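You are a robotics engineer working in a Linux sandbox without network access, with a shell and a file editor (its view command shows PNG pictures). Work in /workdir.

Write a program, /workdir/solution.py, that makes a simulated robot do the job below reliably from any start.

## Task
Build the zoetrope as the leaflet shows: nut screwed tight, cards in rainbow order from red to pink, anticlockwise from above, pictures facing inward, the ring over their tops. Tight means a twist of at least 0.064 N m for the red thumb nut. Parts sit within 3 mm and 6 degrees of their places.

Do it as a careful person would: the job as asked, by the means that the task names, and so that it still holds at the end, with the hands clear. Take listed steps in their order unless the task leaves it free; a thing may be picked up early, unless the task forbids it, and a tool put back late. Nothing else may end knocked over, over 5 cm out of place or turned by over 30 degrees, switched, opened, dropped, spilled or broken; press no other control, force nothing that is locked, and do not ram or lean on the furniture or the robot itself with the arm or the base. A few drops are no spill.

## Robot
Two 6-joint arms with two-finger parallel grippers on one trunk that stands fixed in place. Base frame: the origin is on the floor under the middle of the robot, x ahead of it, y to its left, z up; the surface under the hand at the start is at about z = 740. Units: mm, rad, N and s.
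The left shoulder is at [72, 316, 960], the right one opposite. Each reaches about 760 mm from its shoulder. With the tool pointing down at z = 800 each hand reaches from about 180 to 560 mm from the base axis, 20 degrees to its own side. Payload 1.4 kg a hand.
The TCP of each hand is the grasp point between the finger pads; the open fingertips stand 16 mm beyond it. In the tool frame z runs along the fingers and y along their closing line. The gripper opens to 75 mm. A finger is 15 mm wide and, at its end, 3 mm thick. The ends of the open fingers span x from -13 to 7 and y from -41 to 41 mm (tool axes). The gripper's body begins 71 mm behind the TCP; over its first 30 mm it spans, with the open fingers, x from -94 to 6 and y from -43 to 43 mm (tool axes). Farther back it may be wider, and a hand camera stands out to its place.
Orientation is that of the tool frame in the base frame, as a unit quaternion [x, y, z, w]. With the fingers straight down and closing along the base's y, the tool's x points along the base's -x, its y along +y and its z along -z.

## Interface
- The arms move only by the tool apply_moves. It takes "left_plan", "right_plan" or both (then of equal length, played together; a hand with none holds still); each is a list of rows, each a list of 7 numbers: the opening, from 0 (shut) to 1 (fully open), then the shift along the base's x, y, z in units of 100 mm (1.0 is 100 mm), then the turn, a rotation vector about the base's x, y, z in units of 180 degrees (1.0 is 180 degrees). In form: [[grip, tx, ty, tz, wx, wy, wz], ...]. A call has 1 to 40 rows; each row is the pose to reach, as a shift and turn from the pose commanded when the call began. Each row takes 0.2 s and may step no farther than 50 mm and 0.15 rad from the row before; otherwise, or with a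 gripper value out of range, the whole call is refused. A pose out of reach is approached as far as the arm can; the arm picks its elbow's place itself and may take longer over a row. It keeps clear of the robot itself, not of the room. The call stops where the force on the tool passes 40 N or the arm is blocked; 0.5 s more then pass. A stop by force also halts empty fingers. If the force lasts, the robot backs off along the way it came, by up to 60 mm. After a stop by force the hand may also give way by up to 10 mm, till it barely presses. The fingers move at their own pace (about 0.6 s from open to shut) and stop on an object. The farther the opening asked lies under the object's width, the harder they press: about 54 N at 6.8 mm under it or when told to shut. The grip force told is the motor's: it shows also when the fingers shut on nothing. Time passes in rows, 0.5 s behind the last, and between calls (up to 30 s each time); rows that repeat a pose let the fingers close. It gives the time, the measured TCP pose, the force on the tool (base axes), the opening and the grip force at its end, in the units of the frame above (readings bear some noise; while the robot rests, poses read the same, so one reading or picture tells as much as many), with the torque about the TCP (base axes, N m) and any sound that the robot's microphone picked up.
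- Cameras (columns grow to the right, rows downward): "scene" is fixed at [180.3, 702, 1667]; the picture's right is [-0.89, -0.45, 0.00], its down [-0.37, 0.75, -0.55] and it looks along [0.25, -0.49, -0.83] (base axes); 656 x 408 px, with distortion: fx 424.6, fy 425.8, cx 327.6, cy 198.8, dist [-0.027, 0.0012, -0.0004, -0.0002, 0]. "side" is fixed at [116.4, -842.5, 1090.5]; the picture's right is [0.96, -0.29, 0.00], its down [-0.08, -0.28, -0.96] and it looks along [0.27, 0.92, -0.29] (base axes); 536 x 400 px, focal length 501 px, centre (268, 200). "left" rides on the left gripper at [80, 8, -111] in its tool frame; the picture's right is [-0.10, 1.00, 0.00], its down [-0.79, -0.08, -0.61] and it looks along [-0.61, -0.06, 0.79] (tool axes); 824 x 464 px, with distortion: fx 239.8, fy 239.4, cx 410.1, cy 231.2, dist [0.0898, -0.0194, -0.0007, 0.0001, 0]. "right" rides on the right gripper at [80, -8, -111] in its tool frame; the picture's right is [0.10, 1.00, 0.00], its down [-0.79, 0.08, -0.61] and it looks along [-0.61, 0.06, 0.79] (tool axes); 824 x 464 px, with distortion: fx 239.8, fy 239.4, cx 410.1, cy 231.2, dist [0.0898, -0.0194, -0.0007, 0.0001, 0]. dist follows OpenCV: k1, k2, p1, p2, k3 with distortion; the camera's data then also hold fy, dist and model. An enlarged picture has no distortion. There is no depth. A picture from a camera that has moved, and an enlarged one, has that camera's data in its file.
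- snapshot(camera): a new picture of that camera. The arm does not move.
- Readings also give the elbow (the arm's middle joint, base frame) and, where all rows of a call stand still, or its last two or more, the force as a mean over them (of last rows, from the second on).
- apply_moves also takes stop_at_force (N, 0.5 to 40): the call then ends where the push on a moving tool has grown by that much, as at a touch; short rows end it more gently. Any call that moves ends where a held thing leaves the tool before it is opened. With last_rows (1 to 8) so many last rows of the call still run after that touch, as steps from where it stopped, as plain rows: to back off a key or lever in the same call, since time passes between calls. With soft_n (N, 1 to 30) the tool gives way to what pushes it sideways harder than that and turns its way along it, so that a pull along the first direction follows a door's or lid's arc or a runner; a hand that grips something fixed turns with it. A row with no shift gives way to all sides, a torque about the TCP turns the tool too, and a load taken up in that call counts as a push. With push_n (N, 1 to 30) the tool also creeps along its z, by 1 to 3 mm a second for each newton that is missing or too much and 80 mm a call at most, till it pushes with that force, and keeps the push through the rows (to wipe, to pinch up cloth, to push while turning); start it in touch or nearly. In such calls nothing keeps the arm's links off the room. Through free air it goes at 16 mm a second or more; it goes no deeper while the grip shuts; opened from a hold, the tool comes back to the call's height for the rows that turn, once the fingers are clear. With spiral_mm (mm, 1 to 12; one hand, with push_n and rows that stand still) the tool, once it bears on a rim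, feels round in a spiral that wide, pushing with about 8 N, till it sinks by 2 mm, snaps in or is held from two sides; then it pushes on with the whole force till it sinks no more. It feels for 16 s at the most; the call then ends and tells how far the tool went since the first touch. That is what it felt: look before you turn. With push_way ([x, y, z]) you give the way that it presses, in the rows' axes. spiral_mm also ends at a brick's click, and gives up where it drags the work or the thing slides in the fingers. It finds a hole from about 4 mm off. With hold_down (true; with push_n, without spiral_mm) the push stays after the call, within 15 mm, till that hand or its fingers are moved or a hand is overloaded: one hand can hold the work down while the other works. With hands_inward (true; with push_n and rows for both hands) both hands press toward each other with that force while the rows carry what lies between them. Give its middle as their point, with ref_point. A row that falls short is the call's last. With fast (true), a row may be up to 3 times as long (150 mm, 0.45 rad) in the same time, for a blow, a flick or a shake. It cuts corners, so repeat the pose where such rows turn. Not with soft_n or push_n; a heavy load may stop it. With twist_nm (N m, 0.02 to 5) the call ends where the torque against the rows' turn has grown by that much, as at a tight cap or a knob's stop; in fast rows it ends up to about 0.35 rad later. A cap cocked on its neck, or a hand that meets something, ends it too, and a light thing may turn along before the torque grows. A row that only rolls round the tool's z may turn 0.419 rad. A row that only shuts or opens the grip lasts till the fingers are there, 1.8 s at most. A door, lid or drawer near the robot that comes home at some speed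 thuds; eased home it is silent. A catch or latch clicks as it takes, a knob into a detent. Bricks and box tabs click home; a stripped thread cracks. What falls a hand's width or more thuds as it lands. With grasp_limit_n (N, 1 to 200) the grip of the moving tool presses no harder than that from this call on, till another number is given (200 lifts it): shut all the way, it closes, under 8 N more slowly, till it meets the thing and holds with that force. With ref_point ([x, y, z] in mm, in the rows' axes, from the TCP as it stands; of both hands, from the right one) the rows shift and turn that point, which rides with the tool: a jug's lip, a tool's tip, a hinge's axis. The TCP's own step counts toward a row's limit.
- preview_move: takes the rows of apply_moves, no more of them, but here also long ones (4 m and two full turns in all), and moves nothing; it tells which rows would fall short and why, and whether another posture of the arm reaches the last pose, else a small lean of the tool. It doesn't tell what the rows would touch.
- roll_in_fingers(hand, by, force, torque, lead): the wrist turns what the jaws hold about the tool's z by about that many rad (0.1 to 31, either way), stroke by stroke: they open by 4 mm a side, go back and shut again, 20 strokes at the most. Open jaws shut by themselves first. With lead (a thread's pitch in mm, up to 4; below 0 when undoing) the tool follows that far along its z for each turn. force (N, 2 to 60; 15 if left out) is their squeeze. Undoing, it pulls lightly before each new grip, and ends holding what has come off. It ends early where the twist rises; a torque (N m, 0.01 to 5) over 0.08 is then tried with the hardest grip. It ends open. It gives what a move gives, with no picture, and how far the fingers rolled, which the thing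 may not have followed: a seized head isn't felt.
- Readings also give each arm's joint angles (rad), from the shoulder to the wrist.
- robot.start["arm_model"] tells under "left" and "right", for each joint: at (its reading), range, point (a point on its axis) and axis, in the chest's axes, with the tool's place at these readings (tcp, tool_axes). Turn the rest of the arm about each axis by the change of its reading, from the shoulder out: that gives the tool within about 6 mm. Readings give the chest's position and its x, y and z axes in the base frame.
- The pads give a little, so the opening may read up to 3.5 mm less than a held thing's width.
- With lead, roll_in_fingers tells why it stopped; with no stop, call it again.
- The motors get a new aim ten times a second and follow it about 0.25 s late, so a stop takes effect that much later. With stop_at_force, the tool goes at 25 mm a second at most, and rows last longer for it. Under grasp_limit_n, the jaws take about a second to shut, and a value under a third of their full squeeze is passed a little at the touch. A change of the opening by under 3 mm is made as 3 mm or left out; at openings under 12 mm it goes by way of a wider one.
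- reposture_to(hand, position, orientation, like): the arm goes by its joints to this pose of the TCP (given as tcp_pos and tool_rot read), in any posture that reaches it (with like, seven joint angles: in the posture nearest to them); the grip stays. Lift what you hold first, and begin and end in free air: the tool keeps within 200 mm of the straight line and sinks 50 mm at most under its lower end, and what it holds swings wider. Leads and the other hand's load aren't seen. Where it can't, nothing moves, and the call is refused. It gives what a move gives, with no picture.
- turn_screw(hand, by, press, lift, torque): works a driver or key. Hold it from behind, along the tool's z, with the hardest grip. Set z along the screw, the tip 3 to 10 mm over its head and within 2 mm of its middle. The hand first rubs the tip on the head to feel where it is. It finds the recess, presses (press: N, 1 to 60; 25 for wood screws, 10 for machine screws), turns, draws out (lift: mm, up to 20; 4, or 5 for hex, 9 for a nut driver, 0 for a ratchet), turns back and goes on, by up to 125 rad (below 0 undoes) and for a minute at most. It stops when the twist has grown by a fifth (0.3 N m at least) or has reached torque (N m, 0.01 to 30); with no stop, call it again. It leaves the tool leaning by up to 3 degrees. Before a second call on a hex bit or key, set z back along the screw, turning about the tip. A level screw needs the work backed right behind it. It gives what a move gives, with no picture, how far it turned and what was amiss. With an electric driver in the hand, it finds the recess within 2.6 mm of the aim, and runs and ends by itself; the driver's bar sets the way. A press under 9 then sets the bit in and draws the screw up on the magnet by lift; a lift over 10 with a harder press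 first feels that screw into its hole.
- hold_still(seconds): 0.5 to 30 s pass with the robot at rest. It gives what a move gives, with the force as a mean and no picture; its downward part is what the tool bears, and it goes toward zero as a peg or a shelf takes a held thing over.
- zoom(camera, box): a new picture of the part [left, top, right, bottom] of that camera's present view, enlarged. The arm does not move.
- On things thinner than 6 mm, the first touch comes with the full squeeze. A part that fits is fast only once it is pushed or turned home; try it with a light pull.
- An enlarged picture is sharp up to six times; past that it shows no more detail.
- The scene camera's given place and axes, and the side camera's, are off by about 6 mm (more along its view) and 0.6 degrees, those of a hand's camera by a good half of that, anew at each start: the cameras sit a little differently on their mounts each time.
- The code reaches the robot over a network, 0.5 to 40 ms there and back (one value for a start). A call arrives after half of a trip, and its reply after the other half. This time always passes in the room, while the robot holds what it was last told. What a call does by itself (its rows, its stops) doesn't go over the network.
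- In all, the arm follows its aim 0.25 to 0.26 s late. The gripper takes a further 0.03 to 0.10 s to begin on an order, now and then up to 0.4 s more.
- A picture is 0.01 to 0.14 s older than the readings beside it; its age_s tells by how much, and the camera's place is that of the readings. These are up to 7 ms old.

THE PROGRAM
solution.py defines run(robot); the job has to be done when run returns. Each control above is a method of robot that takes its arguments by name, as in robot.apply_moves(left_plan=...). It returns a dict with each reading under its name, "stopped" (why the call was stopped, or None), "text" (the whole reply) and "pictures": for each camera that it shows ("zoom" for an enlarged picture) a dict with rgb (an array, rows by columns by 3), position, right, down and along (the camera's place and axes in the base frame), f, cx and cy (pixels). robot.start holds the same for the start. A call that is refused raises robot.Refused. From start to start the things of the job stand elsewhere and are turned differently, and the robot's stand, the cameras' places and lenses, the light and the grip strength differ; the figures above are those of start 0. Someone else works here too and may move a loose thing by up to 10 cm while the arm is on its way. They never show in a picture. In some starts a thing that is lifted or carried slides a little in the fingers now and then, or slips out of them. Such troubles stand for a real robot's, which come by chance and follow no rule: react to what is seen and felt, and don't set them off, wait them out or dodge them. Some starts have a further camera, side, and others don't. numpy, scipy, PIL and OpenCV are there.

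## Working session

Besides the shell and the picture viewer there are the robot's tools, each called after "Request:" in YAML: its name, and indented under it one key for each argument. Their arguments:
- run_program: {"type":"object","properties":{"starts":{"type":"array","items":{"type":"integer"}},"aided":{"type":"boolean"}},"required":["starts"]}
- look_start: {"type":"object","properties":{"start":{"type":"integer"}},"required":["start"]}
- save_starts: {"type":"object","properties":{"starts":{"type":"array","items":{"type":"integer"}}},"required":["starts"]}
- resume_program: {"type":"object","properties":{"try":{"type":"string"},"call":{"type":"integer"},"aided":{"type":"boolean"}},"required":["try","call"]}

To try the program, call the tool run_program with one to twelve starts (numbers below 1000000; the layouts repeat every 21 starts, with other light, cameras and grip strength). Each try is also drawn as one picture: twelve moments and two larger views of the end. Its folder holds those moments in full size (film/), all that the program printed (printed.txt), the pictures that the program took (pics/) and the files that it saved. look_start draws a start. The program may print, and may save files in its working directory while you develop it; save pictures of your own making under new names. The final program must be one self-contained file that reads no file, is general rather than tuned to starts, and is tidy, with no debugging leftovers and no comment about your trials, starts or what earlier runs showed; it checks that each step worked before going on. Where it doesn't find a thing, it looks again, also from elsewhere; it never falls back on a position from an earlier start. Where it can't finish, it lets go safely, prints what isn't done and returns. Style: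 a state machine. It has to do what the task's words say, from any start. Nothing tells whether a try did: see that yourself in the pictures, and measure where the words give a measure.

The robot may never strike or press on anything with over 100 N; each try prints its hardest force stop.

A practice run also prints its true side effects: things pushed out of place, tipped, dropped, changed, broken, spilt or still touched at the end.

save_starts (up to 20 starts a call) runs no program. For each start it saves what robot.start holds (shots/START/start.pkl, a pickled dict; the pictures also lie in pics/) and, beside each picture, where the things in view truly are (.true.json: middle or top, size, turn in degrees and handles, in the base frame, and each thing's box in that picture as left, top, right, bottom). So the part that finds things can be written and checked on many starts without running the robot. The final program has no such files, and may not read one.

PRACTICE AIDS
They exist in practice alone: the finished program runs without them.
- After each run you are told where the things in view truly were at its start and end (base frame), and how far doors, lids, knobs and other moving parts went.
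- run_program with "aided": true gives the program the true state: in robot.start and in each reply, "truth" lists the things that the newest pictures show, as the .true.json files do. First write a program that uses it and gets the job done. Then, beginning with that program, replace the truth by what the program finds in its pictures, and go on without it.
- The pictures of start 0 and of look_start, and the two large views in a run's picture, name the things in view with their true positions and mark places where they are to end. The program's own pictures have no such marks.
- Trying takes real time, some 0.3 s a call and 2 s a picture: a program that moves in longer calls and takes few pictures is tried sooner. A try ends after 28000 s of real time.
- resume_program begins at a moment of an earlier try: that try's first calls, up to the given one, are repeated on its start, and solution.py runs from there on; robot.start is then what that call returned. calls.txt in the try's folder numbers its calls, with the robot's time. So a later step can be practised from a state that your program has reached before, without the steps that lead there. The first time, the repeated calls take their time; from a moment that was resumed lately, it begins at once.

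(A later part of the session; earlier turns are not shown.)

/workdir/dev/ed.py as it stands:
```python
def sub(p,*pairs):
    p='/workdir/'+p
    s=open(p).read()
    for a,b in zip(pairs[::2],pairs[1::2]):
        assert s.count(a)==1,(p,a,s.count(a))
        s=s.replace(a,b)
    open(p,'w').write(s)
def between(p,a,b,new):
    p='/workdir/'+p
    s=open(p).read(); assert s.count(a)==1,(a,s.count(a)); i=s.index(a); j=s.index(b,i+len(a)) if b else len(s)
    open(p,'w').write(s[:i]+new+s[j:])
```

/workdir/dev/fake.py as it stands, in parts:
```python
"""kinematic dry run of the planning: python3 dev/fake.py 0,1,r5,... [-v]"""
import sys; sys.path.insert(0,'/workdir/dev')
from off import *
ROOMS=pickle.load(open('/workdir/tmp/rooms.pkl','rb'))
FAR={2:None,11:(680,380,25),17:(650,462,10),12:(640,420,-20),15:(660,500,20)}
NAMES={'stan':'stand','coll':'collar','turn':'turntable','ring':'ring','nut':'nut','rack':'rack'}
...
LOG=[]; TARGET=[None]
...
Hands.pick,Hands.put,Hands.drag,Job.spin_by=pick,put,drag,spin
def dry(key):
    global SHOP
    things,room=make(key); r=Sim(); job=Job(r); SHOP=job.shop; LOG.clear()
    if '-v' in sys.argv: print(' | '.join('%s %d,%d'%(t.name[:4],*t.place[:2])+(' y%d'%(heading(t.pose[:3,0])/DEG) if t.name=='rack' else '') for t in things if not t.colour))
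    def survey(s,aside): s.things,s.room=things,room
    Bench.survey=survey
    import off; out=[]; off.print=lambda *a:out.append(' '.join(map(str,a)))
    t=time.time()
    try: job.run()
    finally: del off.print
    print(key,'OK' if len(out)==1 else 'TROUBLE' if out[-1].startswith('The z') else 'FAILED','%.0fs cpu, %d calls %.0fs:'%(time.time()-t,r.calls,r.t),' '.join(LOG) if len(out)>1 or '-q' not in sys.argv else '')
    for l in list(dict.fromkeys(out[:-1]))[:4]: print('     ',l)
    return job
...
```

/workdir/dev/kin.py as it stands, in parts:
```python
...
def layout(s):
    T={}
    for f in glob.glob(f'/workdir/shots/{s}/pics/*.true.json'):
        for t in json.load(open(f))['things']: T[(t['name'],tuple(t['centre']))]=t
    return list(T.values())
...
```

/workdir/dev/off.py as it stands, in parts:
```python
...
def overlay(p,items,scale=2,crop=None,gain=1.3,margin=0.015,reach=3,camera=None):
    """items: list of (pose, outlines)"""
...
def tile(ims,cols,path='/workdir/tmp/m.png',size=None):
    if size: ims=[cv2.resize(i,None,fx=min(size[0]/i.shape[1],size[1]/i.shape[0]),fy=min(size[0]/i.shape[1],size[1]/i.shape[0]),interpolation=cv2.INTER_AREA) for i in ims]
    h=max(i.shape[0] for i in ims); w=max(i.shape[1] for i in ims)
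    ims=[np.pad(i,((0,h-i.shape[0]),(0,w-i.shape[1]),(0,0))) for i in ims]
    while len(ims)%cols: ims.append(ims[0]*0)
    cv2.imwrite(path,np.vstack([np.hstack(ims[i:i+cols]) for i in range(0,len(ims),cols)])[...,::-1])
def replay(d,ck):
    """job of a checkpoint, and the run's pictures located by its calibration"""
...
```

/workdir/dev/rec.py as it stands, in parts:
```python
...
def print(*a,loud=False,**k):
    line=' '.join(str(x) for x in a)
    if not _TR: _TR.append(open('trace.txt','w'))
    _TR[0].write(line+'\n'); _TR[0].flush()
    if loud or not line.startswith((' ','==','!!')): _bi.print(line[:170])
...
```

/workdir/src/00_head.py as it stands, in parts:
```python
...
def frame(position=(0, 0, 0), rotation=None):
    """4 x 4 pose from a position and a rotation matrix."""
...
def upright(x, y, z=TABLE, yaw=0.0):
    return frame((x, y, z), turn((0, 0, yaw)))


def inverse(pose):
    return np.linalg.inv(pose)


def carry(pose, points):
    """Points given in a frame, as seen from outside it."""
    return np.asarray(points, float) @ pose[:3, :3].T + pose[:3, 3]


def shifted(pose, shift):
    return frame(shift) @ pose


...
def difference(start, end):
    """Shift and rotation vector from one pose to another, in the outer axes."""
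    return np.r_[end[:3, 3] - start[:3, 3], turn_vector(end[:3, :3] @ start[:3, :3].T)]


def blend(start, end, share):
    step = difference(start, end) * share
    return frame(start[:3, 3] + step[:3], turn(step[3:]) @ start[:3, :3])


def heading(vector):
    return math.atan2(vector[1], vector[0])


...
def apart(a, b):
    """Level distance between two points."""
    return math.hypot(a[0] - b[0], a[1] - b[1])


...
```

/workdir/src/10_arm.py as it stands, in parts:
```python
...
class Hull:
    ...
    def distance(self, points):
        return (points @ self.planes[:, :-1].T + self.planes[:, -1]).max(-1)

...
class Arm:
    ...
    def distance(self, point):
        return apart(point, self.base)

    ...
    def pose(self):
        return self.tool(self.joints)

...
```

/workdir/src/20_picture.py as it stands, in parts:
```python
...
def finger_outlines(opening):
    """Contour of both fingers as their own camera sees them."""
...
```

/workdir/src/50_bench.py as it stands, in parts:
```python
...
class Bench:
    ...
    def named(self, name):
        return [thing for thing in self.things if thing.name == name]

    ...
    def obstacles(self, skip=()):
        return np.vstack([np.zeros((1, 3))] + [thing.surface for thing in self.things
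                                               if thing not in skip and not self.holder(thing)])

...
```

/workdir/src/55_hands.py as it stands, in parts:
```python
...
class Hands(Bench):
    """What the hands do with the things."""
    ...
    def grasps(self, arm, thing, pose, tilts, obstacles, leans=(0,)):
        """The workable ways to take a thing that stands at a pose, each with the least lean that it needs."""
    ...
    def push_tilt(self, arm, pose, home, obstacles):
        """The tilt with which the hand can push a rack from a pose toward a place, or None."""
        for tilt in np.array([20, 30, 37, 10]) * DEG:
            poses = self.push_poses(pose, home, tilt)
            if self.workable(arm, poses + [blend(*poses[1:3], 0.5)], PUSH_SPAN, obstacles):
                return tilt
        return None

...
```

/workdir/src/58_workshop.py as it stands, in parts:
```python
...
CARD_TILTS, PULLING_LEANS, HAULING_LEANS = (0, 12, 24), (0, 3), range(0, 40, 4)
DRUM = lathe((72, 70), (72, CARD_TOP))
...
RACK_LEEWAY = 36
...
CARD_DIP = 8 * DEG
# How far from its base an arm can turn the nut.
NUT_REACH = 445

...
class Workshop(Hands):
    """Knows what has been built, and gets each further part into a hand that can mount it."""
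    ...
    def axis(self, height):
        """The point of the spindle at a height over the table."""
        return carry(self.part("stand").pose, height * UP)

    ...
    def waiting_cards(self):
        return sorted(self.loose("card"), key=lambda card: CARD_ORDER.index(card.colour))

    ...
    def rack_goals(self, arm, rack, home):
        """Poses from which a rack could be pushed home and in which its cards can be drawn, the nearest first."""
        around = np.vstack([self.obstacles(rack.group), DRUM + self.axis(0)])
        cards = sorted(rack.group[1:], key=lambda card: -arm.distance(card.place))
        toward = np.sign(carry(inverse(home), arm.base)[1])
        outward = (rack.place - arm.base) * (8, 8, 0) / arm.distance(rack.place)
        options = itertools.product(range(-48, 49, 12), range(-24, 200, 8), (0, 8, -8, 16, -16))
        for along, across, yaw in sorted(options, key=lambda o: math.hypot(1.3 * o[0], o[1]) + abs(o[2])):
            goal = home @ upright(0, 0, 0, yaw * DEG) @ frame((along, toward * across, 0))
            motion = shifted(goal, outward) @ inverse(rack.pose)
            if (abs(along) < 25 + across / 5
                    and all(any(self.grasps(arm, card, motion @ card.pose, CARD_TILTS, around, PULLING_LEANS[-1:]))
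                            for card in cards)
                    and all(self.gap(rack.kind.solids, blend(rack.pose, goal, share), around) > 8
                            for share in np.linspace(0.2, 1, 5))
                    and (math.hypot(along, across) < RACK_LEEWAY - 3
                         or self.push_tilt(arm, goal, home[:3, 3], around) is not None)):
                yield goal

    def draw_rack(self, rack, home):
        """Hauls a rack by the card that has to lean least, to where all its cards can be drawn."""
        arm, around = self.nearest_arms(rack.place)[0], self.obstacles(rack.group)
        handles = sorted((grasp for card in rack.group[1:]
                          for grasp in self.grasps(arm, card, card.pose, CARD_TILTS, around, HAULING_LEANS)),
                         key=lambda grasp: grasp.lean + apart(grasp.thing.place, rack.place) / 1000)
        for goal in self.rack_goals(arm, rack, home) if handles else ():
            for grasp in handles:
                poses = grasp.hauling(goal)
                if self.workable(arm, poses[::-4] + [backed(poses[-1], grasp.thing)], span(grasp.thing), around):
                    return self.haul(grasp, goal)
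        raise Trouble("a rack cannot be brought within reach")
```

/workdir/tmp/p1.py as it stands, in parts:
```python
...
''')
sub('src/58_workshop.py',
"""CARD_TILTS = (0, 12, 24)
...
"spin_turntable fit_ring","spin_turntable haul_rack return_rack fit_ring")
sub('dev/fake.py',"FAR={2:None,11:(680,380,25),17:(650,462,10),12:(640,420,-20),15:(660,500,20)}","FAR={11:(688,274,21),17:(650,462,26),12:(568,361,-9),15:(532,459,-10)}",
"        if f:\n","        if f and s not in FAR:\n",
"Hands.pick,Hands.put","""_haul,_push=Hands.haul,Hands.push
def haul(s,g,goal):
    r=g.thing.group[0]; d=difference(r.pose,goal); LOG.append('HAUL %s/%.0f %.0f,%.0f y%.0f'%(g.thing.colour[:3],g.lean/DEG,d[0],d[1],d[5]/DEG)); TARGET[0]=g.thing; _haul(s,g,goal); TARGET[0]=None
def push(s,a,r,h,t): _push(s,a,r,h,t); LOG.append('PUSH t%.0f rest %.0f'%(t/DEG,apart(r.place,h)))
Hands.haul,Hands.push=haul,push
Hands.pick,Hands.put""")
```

```bash
cd /workdir && cat > tmp/p2.py <<'EOF'
import sys; sys.path.insert(0,'/workdir/dev')
from ed import *
sub('dev/fake.py',"FAR={2:None,11:(680,380,25),17:(650,462,10),12:(640,420,-20),15:(660,500,20)}","FAR={11:(688,274,21),17:(650,462,26),12:(568,361,-9),15:(532,459,-10)}",
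"        if f:\n","        if f and s not in FAR:\n",
"def dry(key):","""_haul,_push=Hands.haul,Hands.push
def haul(s,g,goal):
    r=g.thing.group[0]; d=difference(r.pose,goal); LOG.append('HAUL %s/%.0f %.0f,%.0f y%.0f'%(g.thing.colour[:3],g.lean/DEG,d[0],d[1],d[5]/DEG)); TARGET[0]=g.thing; _haul(s,g,goal); TARGET[0]=None
def push(s,a,r,h,t): _push(s,a,r,h,t); LOG.append('PUSH t%.0f rest %.0f'%(t/DEG,apart(r.place,h)))
Hands.haul,Hands.push=haul,push
def dry(key):""")
EOF
python3 tmp/p2.py && (python3 dev/fake.py 11,17,4,15,12,7,13,18,2,6 > tmp/f1.txt 2>&1 & python3 dev/fake.py 0,1,3,5,8,9,10,14,16,19 > tmp/f2.txt 2>&1; wait; cat tmp/f1.txt tmp/f2.txt)
```

```text
Still running in the background as job /tmp/bash_jobs.1000/3915722e6c44 (pid 8432).
```

```bash
cd /workdir && cat tmp/f1.txt tmp/f2.txt; ps aux | grep fake | head; grep -v "^    [a-z]" runs/037_start17/trace.txt | cut -c1-150 | head -40
```

```text
0 OK 12s cpu, 223 calls 580s: Lcol>285,40 Lsta>372,88 Lcol Rturt20 Lcolt10 Lnut Lblu Ltea Lgre/3 Lyel Lpurt12 Lpin Lred Lora Rrin
1 OK 19s cpu, 237 calls 614s: Lnut>330,-65 Lstat20>372,52 Lcol Rturt20 Rcolt38>585,-35 Rcolt30 Lnut Lblu Lteat24 Lgre Lyel Lpur Lpin Lred SPIN 30 Lorat12 Rrin
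3 OK 29s cpu, 232 calls 613s: Lstat20>378,28 DRAG collar 30 t50 Lcolt44>600,55 Lcolt30 Rturt20 Lcolt30 Lnut Lblu Ltea Lgre Lyelt12 Lpur Lpin Lredt12 SPIN 45 Lorat12 Rrin
5 OK 23s cpu, 227 calls 595s: Lsta>372,88 Rcol Rturt20 Lcolt44>600,55 Lcolt30 Lnut Lblu Ltea SPIN 30 Lgret24 Lyel Lpurt12 Lpin Lred Lora Rrin
8 OK 27s cpu, 236 calls 623s: Lstat10>372,58 Rcol Rturt20 Lcolt44>600,55 Lcolt30 Lnut HAUL ora/0 -8,-2 y-8 Lblu Lteat24/3 Lgre Lyel Lpur Lpin Lred SPIN 30 Lorat24 Rrin
9 OK 15s cpu, 240 calls 619s: Lcol>360,145 Lstat10>372,40 Lcol Rturt20 Rcolt20 Rnut>345,-140 Lnut Lblu Lteat24/3 Lgre Lyel Lpur Lpin Lred SPIN 45 Lorat24 Rrin
10 OK 31s cpu, 235 calls 593s: Lstat10>372,88 Rcolt30 Rturt20 Rcolt44>585,-35 Rcolt30 Lnut Lblu Ltea/3 SPIN 30 Lgret24/3 Lyel Lpur/3 Lpin Lredt12 Lora/3 Rrin
14 OK 20s cpu, 236 calls 605s: Lstat10>372,4 Lcolt30 Lnut>420,115 Rturt30 Lcolt38>600,70 Lcolt30 Lnut Lblu Lteat24 Lgre Lyel Lpur Lpint12 SPIN 45 Lredt12 Lorat12 Rrin
16 OK 16s cpu, 241 calls 631s: Lcol>495,55 Lstat10>372,22 Lcolt10 Rnutt20>480,70 Rturt20 Lcolt20 Lnut Lblu Ltea Lgret24 Lyel Lpurt12 SPIN 45 Lpint12 Lred Lora Rrin
19 OK 17s cpu, 239 calls 619s: Lcol>300,-20 Lstat10>384,34 Rcol Rturt20 Rcol Rnut>345,-140 Lnut Lblu Ltea Lgre Lyelt12 Lpur Lpin Lredt12 SPIN 45 Lorat12 Rrin
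agent     8461  0.0  0.0   4320  2652 ?        S    20:01   0:00 grep fake
   [4] fit calibrate_fingers finger step [ 3.61  1.17 -5.1 ] [-0. -0.  0.] share 0.99 at [ 3.61  1.17 -5.1 ]
   [24] fit calibrate_fingers finger step [ 8.75 -0.04 -3.67] [ 0. -0. -0.] share 0.82 at [ 8.75 -0.04 -3.67]
!! TROUBLE at call 41
survey: the purple card is not clearly seen
== checkpoint 41 t=72 next: survey (cpu 0)
!! TROUBLE at call 79
survey: the teal card is not clearly seen
== checkpoint 79 t=144 next: survey (cpu 0)
!! TROUBLE at call 117
survey: the teal card is not clearly seen
== checkpoint 117 t=214 next: survey (cpu 0)
!! TROUBLE at call 155
survey: the teal card is not clearly seen
== checkpoint 155 t=283 next: survey (cpu 0)
!! TROUBLE at call 188
survey: not found: rack
== checkpoint 188 t=334 next: survey (cpu 0)
== checkpoint 227 t=417 next: place_stand (cpu 10)
 [227 t=417] pick(left teal card tilt0 lean36)
   [229] fit standing_card teal step [-1.46  4.76  2.3 ] [ 0.26  0.18 -0.4 ] share 0.57
  closed: lag [ 2.6   1.09  3.51  0.   -0.01  0.  ]
   [240] fit look_at_load teal step [0.53 0.47 0.03] [ 0.12 -1.04 -0.03] share 0.76
  lifted: lag [-2.5   0.31 -2.98  0.    0.01 -0.01] hold [-1.82  0.62 -0.05 -0.   -0.02  0.  ]
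   [call 243 apply_moves] heard: thud
 [243 t=445] find_again(rack)
   [246] fit look rack step [ 0.01 -3.44  0.07] [ 0.   -0.1  -4.85] share 0.27 at [674.29 442.98 740.07]
   [247] fit look rack step [-0.   -2.25  0.04] [ 0.   -0.01 -0.59] share 0.06 at [578.14 409.69 740.04]
   [250] fit look rack step [  0.03 -12.05   0.32] [-0.   -0.03 -1.04] share 0.06 at [682.21 446.37 740.32]
   [251] fit look rack step [-4.13 22.63  0.03] [ 0.03 -0.11  0.96] share 0.63 at [717.75 467.08 740.03]
rack moved [46.62 25.46  0.03] -4.139823890561296
 Traceback (most recent call last):
  File "solution.py", line 2521, in run
  File "solution.py", line 2536, in EXPERIMENT
ValueError: min() iterable argument is empty
```

```bash
cd /workdir && kill -- -$(cat /tmp/bash_jobs.1000/3915722e6c44/pid); cat > tmp/p3.py <<'EOF'
import sys; sys.path.insert(0,'/workdir/dev')
from ed import *
between('src/58_workshop.py','            if (abs(along) < 25 + across / 5','    def draw_rack','''            if (abs(along) < 25 + across / 5
                    and all(arm.distance(carry(motion, card.place)) < CARD_REACH for card in cards)
                    and all(self.gap(rack.kind.solids, blend(rack.pose, goal, share), around) > 8
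                            for share in np.linspace(1, 0.2, 5))
                    and all(any(self.grasps(arm, card, motion @ card.pose, CARD_TILTS, around, PULLING_LEANS[-1:]))
                            for card in cards)
                    and (math.hypot(along, across) < RACK_LEEWAY - 3
                         or self.push_tilt(arm, goal, home[:3, 3], around) is not None)):
                yield goal

''')
sub('src/58_workshop.py',"""# How far from its base an arm can turn the nut.
NUT_REACH = 445""","""# How far from its base an arm can turn the nut, and draw a card at best.
NUT_REACH, CARD_REACH = 445, 585""")
EOF
python3 tmp/p3.py; cat > tmp/h5.py <<'EOF'
import sys; sys.path.insert(0,'/workdir/dev')
from fake import *
import fake
key=sys.argv[1]
def draw(s,rack,home):
    arm=s.arms[0]; print('stand',s.axis(0),'rack',rack.place,heading(rack.pose[:3,0])/DEG,[(r.place,heading(r.pose[:3,0])/DEG) for r in s.named('rack')])
    around = np.vstack([s.obstacles(rack.group), DRUM + s.axis(0)])
    cards = sorted(rack.group[1:], key=lambda card: -arm.distance(card.place))
    toward = np.sign(carry(inverse(home), arm.base)[1]); outward = (rack.place - arm.base) * (8, 8, 0) / arm.distance(rack.place)
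    C=collections.Counter(); t=time.time()
    for along, across, yaw in itertools.product(range(-48, 49, 12), range(-24, 200, 8), (0, 8, -8, 16, -16)):
        goal = home @ upright(0, 0, 0, yaw * DEG) @ frame((along, toward * across, 0)); motion = shifted(goal, outward) @ inverse(rack.pose)
        if abs(along)>=25+across/5: continue
        if not all(arm.distance(carry(motion, card.place)) < CARD_REACH for card in cards): C['far']+=1; continue
        if not all(s.gap(rack.kind.solids, blend(rack.pose, goal, share), around) > 8 for share in np.linspace(1, 0.2, 5)): C['gap']+=1; continue
        ok=[any(s.grasps(arm, card, motion @ card.pose, CARD_TILTS, around, PULLING_LEANS[-1:])) for card in cards]
        print(along,across,yaw,goal[:2,3],[int(arm.distance(carry(motion, card.place))) for card in cards],ok,s.push_tilt(arm, goal, home[:3, 3], around) if all(ok) else '')
    print(C,time.time()-t)
    raise SystemExit
Workshop.draw_rack=draw
dry(key)
EOF
timeout 300 python3 tmp/h5.py 11 | tail -40
```

```text
24 88 -16 [598.24 290.24] [565, 550, 543, 544] [False, False, False, False] 
24 96 -8 [589.06 275.79] [572, 547, 529, 519] [False, False, True, True] 
24 96 -16 [590.27 289.54] [557, 542, 535, 536] [False, False, False, False] 
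24 104 0 [582.31 259.14] [581, 546, 518, 497] [False, True, True, True] 
24 104 -8 [581.27 273.99] [565, 539, 521, 511] [False, True, True, True] 
24 104 -16 [582.3  288.84] [550, 535, 527, 528] [False, False, False, False] 
24 112 0 [574.84 256.27] [574, 539, 511, 489] [False, True, True, True] 
24 112 -8 [573.47 272.19] [557, 532, 514, 503] [False, True, True, True] 
24 112 -16 [574.33 288.15] [542, 527, 519, 520] [False, True, True, True] 
24 120 0 [567.37 253.4 ] [568, 532, 503, 482] [False, True, True, True] 
24 120 -8 [565.68 270.39] [550, 524, 506, 495] [True, True, True, True] None
24 120 -16 [566.36 287.45] [534, 519, 511, 512] [False, True, True, True] 
24 128 -8 [557.88 268.59] [543, 517, 498, 487] [False, True, True, True] 
24 128 -16 [558.4  286.75] [527, 511, 503, 504] [False, True, True, True] 
24 136 -8 [550.09 266.79] [536, 509, 490, 479] [False, True, True, True] 
36 72 -16 [613.14 303.59] [577, 564, 559, 561] [False, False, False, False] 
36 80 -8 [601.95 291.08] [581, 558, 543, 534] [False, False, False, False] 
36 80 -16 [605.17 302.89] [569, 556, 551, 553] [False, False, False, False] 
36 88 -8 [594.16 289.28] [574, 551, 535, 526] [False, False, False, False] 
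36 88 -16 [597.2  302.19] [562, 548, 543, 545] [False, False, False, False] 
36 96 0 [585.48 273.21] [581, 548, 521, 502] [False, True, True, True] 
36 96 -8 [586.36 287.48] [567, 543, 527, 518] [False, False, True, True] 
36 96 -16 [589.23 301.5 ] [554, 541, 535, 537] [False, False, False, False] 
36 104 0 [578.01 270.34] [574, 541, 514, 494] [False, True, True, True] 
36 104 -8 [578.57 285.68] [559, 536, 519, 510] [False, True, True, True] 
36 104 -16 [581.26 300.8 ] [546, 533, 527, 529] [False, False, False, False] 
36 112 0 [570.54 267.47] [567, 534, 506, 486] [False, True, True, True] 
36 112 -8 [570.77 283.88] [552, 528, 511, 502] [False, True, True, True] 
36 112 -16 [573.29 300.1 ] [539, 525, 519, 522] [False, True, True, True] 
36 120 0 [563.07 264.6 ] [561, 527, 499, 478] [False, True, True, True] 
36 120 -8 [562.98 282.08] [545, 520, 503, 494] [True, True, True, True] None
36 120 -16 [565.32 299.4 ] [531, 517, 511, 514] [True, True, True, True] None
36 128 -8 [555.18 280.28] [538, 513, 495, 486] [False, True, True, True] 
36 128 -16 [557.35 298.71] [523, 509, 503, 506] [False, True, True, True] 
36 136 -8 [547.39 278.48] [530, 505, 488, 478] [False, True, True, True] 
48 120 -8 [560.28 293.78] [540, 517, 501, 494] [True, True, True, True] None
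48 120 -16 [564.27 311.36] [528, 515, 511, 515] [True, True, True, True] None
48 128 -8 [552.48 291.98] [533, 509, 493, 486] [False, True, True, True] 
48 128 -16 [556.3  310.66] [520, 507, 503, 507] [False, True, True, True] 
Counter({'far': 556, 'gap': 276}) 10.404934644699097
```

```bash
cd /workdir && cat > tmp/p4.py <<'EOF'
import sys; sys.path.insert(0,'/workdir/dev')
from ed import *
between('src/58_workshop.py','    def rack_goals(','    def draw_rack','''    def rack_goals(self, arm, rack, home):
        """Poses in which a rack's cards can be drawn and from which it can be pushed home, the nearest first."""
        cards = [card for card in self.waiting_cards() if card in rack.group]
        now, later = self.obstacles(rack.group), np.vstack([self.obstacles([rack] + self.named("card")), DRUM + self.axis(0)])
        toward = np.sign(carry(inverse(home), arm.base)[1])
        outward = (rack.place - arm.base) * (8, 8, 0) / arm.distance(rack.place)
        options = itertools.product(range(-48, 49, 12), range(-24, 200, 8), (0, 8, -8, 16, -16))
        for along, across, yaw in sorted(options, key=lambda o: math.hypot(1.3 * o[0], o[1]) + abs(o[2])):
            goal = home @ upright(0, 0, 0, yaw * DEG) @ frame((along, toward * across, 0))
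            poses = [shifted(goal, outward) @ inverse(rack.pose) @ card.pose for card in cards]
            if (abs(along) < 25 + across / 5 and all(arm.distance(pose[:3, 3]) < CARD_REACH for pose in poses)
                    and all(self.gap(rack.kind.solids, blend(rack.pose, goal, share), now) > 8
                            for share in np.linspace(1, 0.2, 5))
                    and all(any(self.grasps(arm, card, pose, CARD_TILTS, now if card is cards[0] else later,
                                            PULLING_LEANS[-1:])) for card, pose in zip(cards, poses))
                    and (math.hypot(along, across) < RACK_LEEWAY - 3
                         or self.push_tilt(arm, goal, home[:3, 3], later) is not None)):
                yield goal

''')
EOF
python3 tmp/p4.py; (timeout 280 python3 -u dev/fake.py 11,4,12,13,2 > tmp/f1.txt 2>&1 & timeout 280 python3 -u dev/fake.py 17,15,7,18,6 > tmp/f2.txt 2>&1; wait; cat tmp/f1.txt tmp/f2.txt)
```

```text
11 OK 184s cpu, 277 calls 748s: Lsta>468,154 Lcolt20 DRAG turntable 30 t55 Lturt52>570,25 Lturt30 Lcolt20 DRAG nut 75 t60 Rnutt38>480,-5 Lnut HAUL ora/28 -124,37 y-16 Lblu Lteat24 Lgre Lyelt12 Lpur/3 Lpin Lredt12 SPIN 45 Lorat24 PUSH t30 rest 24 Rrin>495,-155 Lrint30
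4 OK 23s cpu, 252 calls 648s: Lstat10>420,64 Rcolt20 Rnutt10>420,-80 Rturt38>615,-125 Rturt30 Lcolt20 Lnut HAUL pur/8 -32,13 y0 Lblu Ltea/3 Lgre/3 Lyelt12 Lpurt24 Lpin Lredt12 SPIN 45 Lorat12/3 Rrin
12 OK 19s cpu, 230 calls 594s: Lstat30>372,46 Lcol Rturt20 Rcolt38>585,-35 Rcolt30 Lnut Lblu Ltea Lgret24/3 Lyel Lpurt24 SPIN 45 Lpin Lred Lora Rrin
13 OK 15s cpu, 238 calls 628s: Lcol>495,70 Lstat30>402,34 Lcolt10 Rturt20 Lcolt10 Lnut HAUL ora/0 -8,1 y8 Lblu Ltea Lgret24/3 Lyel Lpurt24 SPIN 45 Lpint12 Lred Lora Rrin
2 OK 14s cpu, 238 calls 613s: Lstat20>372,34 Lcol Lnut>390,160 Rturt20 Lcol Lnut HAUL ora/4 -16,-1 y0 Lblu Lteat12 Lgre/3 Lyel Lpurt24 Lpin Lredt12 SPIN -30 Lorat12 Rrin
17 OK 19s cpu, 243 calls 648s: Lstat10>420,124 Rcolt30 Rturt30 Lcolt38>630,160 Lcolt30 Lnut HAUL pur/20 -99,-35 y0 Lblu Lteat24/3 Lgre Lyel Lpur Lpin Lred SPIN 30 Lorat24 PUSH t30 rest 0 Rrint20
15 OK 13s cpu, 230 calls 612s: Lcol>480,40 Lsta>372,88 Lcol Rturt30 Lcolt30 Lnut Lblut12 Ltea Lgret24/3 Lyel Lpurt24 SPIN -120 Lpin Lred Lora Rrin
7 OK 29s cpu, 264 calls 702s: Lstat10>414,70 Lcol Lnutt20>525,115 Lturt38>630,175 Lturt30 Rcolt38>615,-95 Rcolt30 Lnut HAUL ora/8 -24,-40 y0 Lblut12 Ltea/3 Lgre Lyel SPIN 150 Lpurt12 Lpin Lred Lora PUSH t20 rest 16 Rrin
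18 OK 29s cpu, 250 calls 687s: Lstat38>414,64 Lcol Rnutt10>420,-80 Lturt52>570,-5 Rturt30 Lcolt10 Lnut HAUL ora/0 -16,1 y0 Lblut12 Ltea Lgret24/3 Lyel SPIN 150 Lpur Lpin Lred Lorat12 Rrin
6 OK 16s cpu, 241 calls 622s: Lnut>465,175 Lstat20>408,70 Lcol Rturt20 Rcolt38>645,-275 Rcolt30 Lnut Lblu Lteat24 Lgre/3 Lyelt12 Lpurt24 Lpin Lredt12 SPIN 45 Lorat12/3 Rrin
```

```bash
cd /workdir && cat > tmp/s8.py <<'EOF'
import sys; sys.path.insert(0,'/workdir/dev')
from off import *
job,pics,log=replay('037_start17',41); shop=job.shop
for a in shop.arms: print(a.faults[:6]/DEG,a.faults[6:9],a.faults[9:18]/DEG,a.faults[18:],a.camera_shift,a.table_tone)
for t in shop.things: print(t.label,t.place,'%.0f'%(heading(t.pose[:3,0])/DEG))
ns=[n for n in pics if n<=41]; print(ns)
ims=[]
for n in (3,6,8,10,39,41):
    p=pics[n]; p.screens=[]
    ims.append(overlay(p,[(t.pose,t.kind.outlines) for t in shop.things if t.kind.outlines],1,reach=0))
ims+= [overlay(pics[n],[(pics[n].tool,finger_outlines(pics[n].opening))],1,reach=0,margin=None) for n in (4,24)]
tile(ims,2)
EOF
python3 tmp/s8.py; python3 -c "
import sys; sys.path.insert(0,'dev')
from kin import layout
for t in layout(17): print(t['name'],t['centre'],t['yaw'])"
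```

```text
[ 1.71  0.   -1.81 -2.44  2.19 -0.39] [-7.34 -0.9  -2.59] [ 0.19 -0.23 -0.43  0.14 -0.08  0.02  0.27 -0.02  0.  ] [ 0.3   0.12 -0.02] [-3.61 -1.17  5.1 ] [0.11 0.21 4.71]
[-1.71 -0.35  0.46  4.45 -0.83 -0.25] [ 9.74  3.71 -2.19] [-0.67 -0.83 -0.43  0.39  0.23  0.23 -0.29 -0.23  0.13] [ 1.31 -1.45 -0.37] [-8.75  0.04  3.67] [0.12 0.21 4.94]
stand [519.37 107.44 740.  ] -0
turntable [608.78 -74.6  740.  ] -0
ring [ 524.92 -310.56  740.  ] 0
nut [384.25  15.34 740.  ] 0
collar [445.52 -12.88 740.  ] 0
collar [651.94 123.11 740.  ] 0
rack [454.43 472.83 740.  ] 95
rack [664.73 447.76 740.  ] 114
red card [462.39 374.15 745.  ] 95
card [457.08 439.93 745.  ] 95
card [451.77 505.72 745.  ] 95
card [446.46 571.51 745.  ] 95
card [704.39 357.05 745.  ] 114
card [677.95 417.52 745.  ] 114
card [651.52 478.   745.  ] 114
card [625.08 538.47 745.  ] 114
[3, 4, 6, 8, 10, 12, 14, 16, 18, 20, 23, 24, 26, 28, 30, 32, 34, 36, 39, 41]
spindle stand [518.0, 119.0, 797.0] -153.0
brass collar [447.0, -5.0, 746.0] 65.0
brass collar [649.0, 140.0, 746.0] 12.0
slotted turntable [614.0, -61.0, 760.0] -90.0
red picture card [451.0, 383.0, 788.0] 97.0
orange picture card [665.0, 433.0, 788.0] 116.0
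yellow picture card [436.0, 514.0, 788.0] 97.0
green picture card [608.0, 552.0, 788.0] 116.0
teal picture card [693.0, 373.0, 788.0] 116.0
blue picture card [428.0, 580.0, 788.0] 97.0
purple picture card [636.0, 492.0, 788.0] 116.0
pink picture card [443.0, 449.0, 788.0] 97.0
black rim ring [536.0, -299.0, 748.0] 36.0
red thumb nut [385.0, 22.0, 747.0] -151.0
card rack [441.0, 482.0, 749.0] -83.0
```

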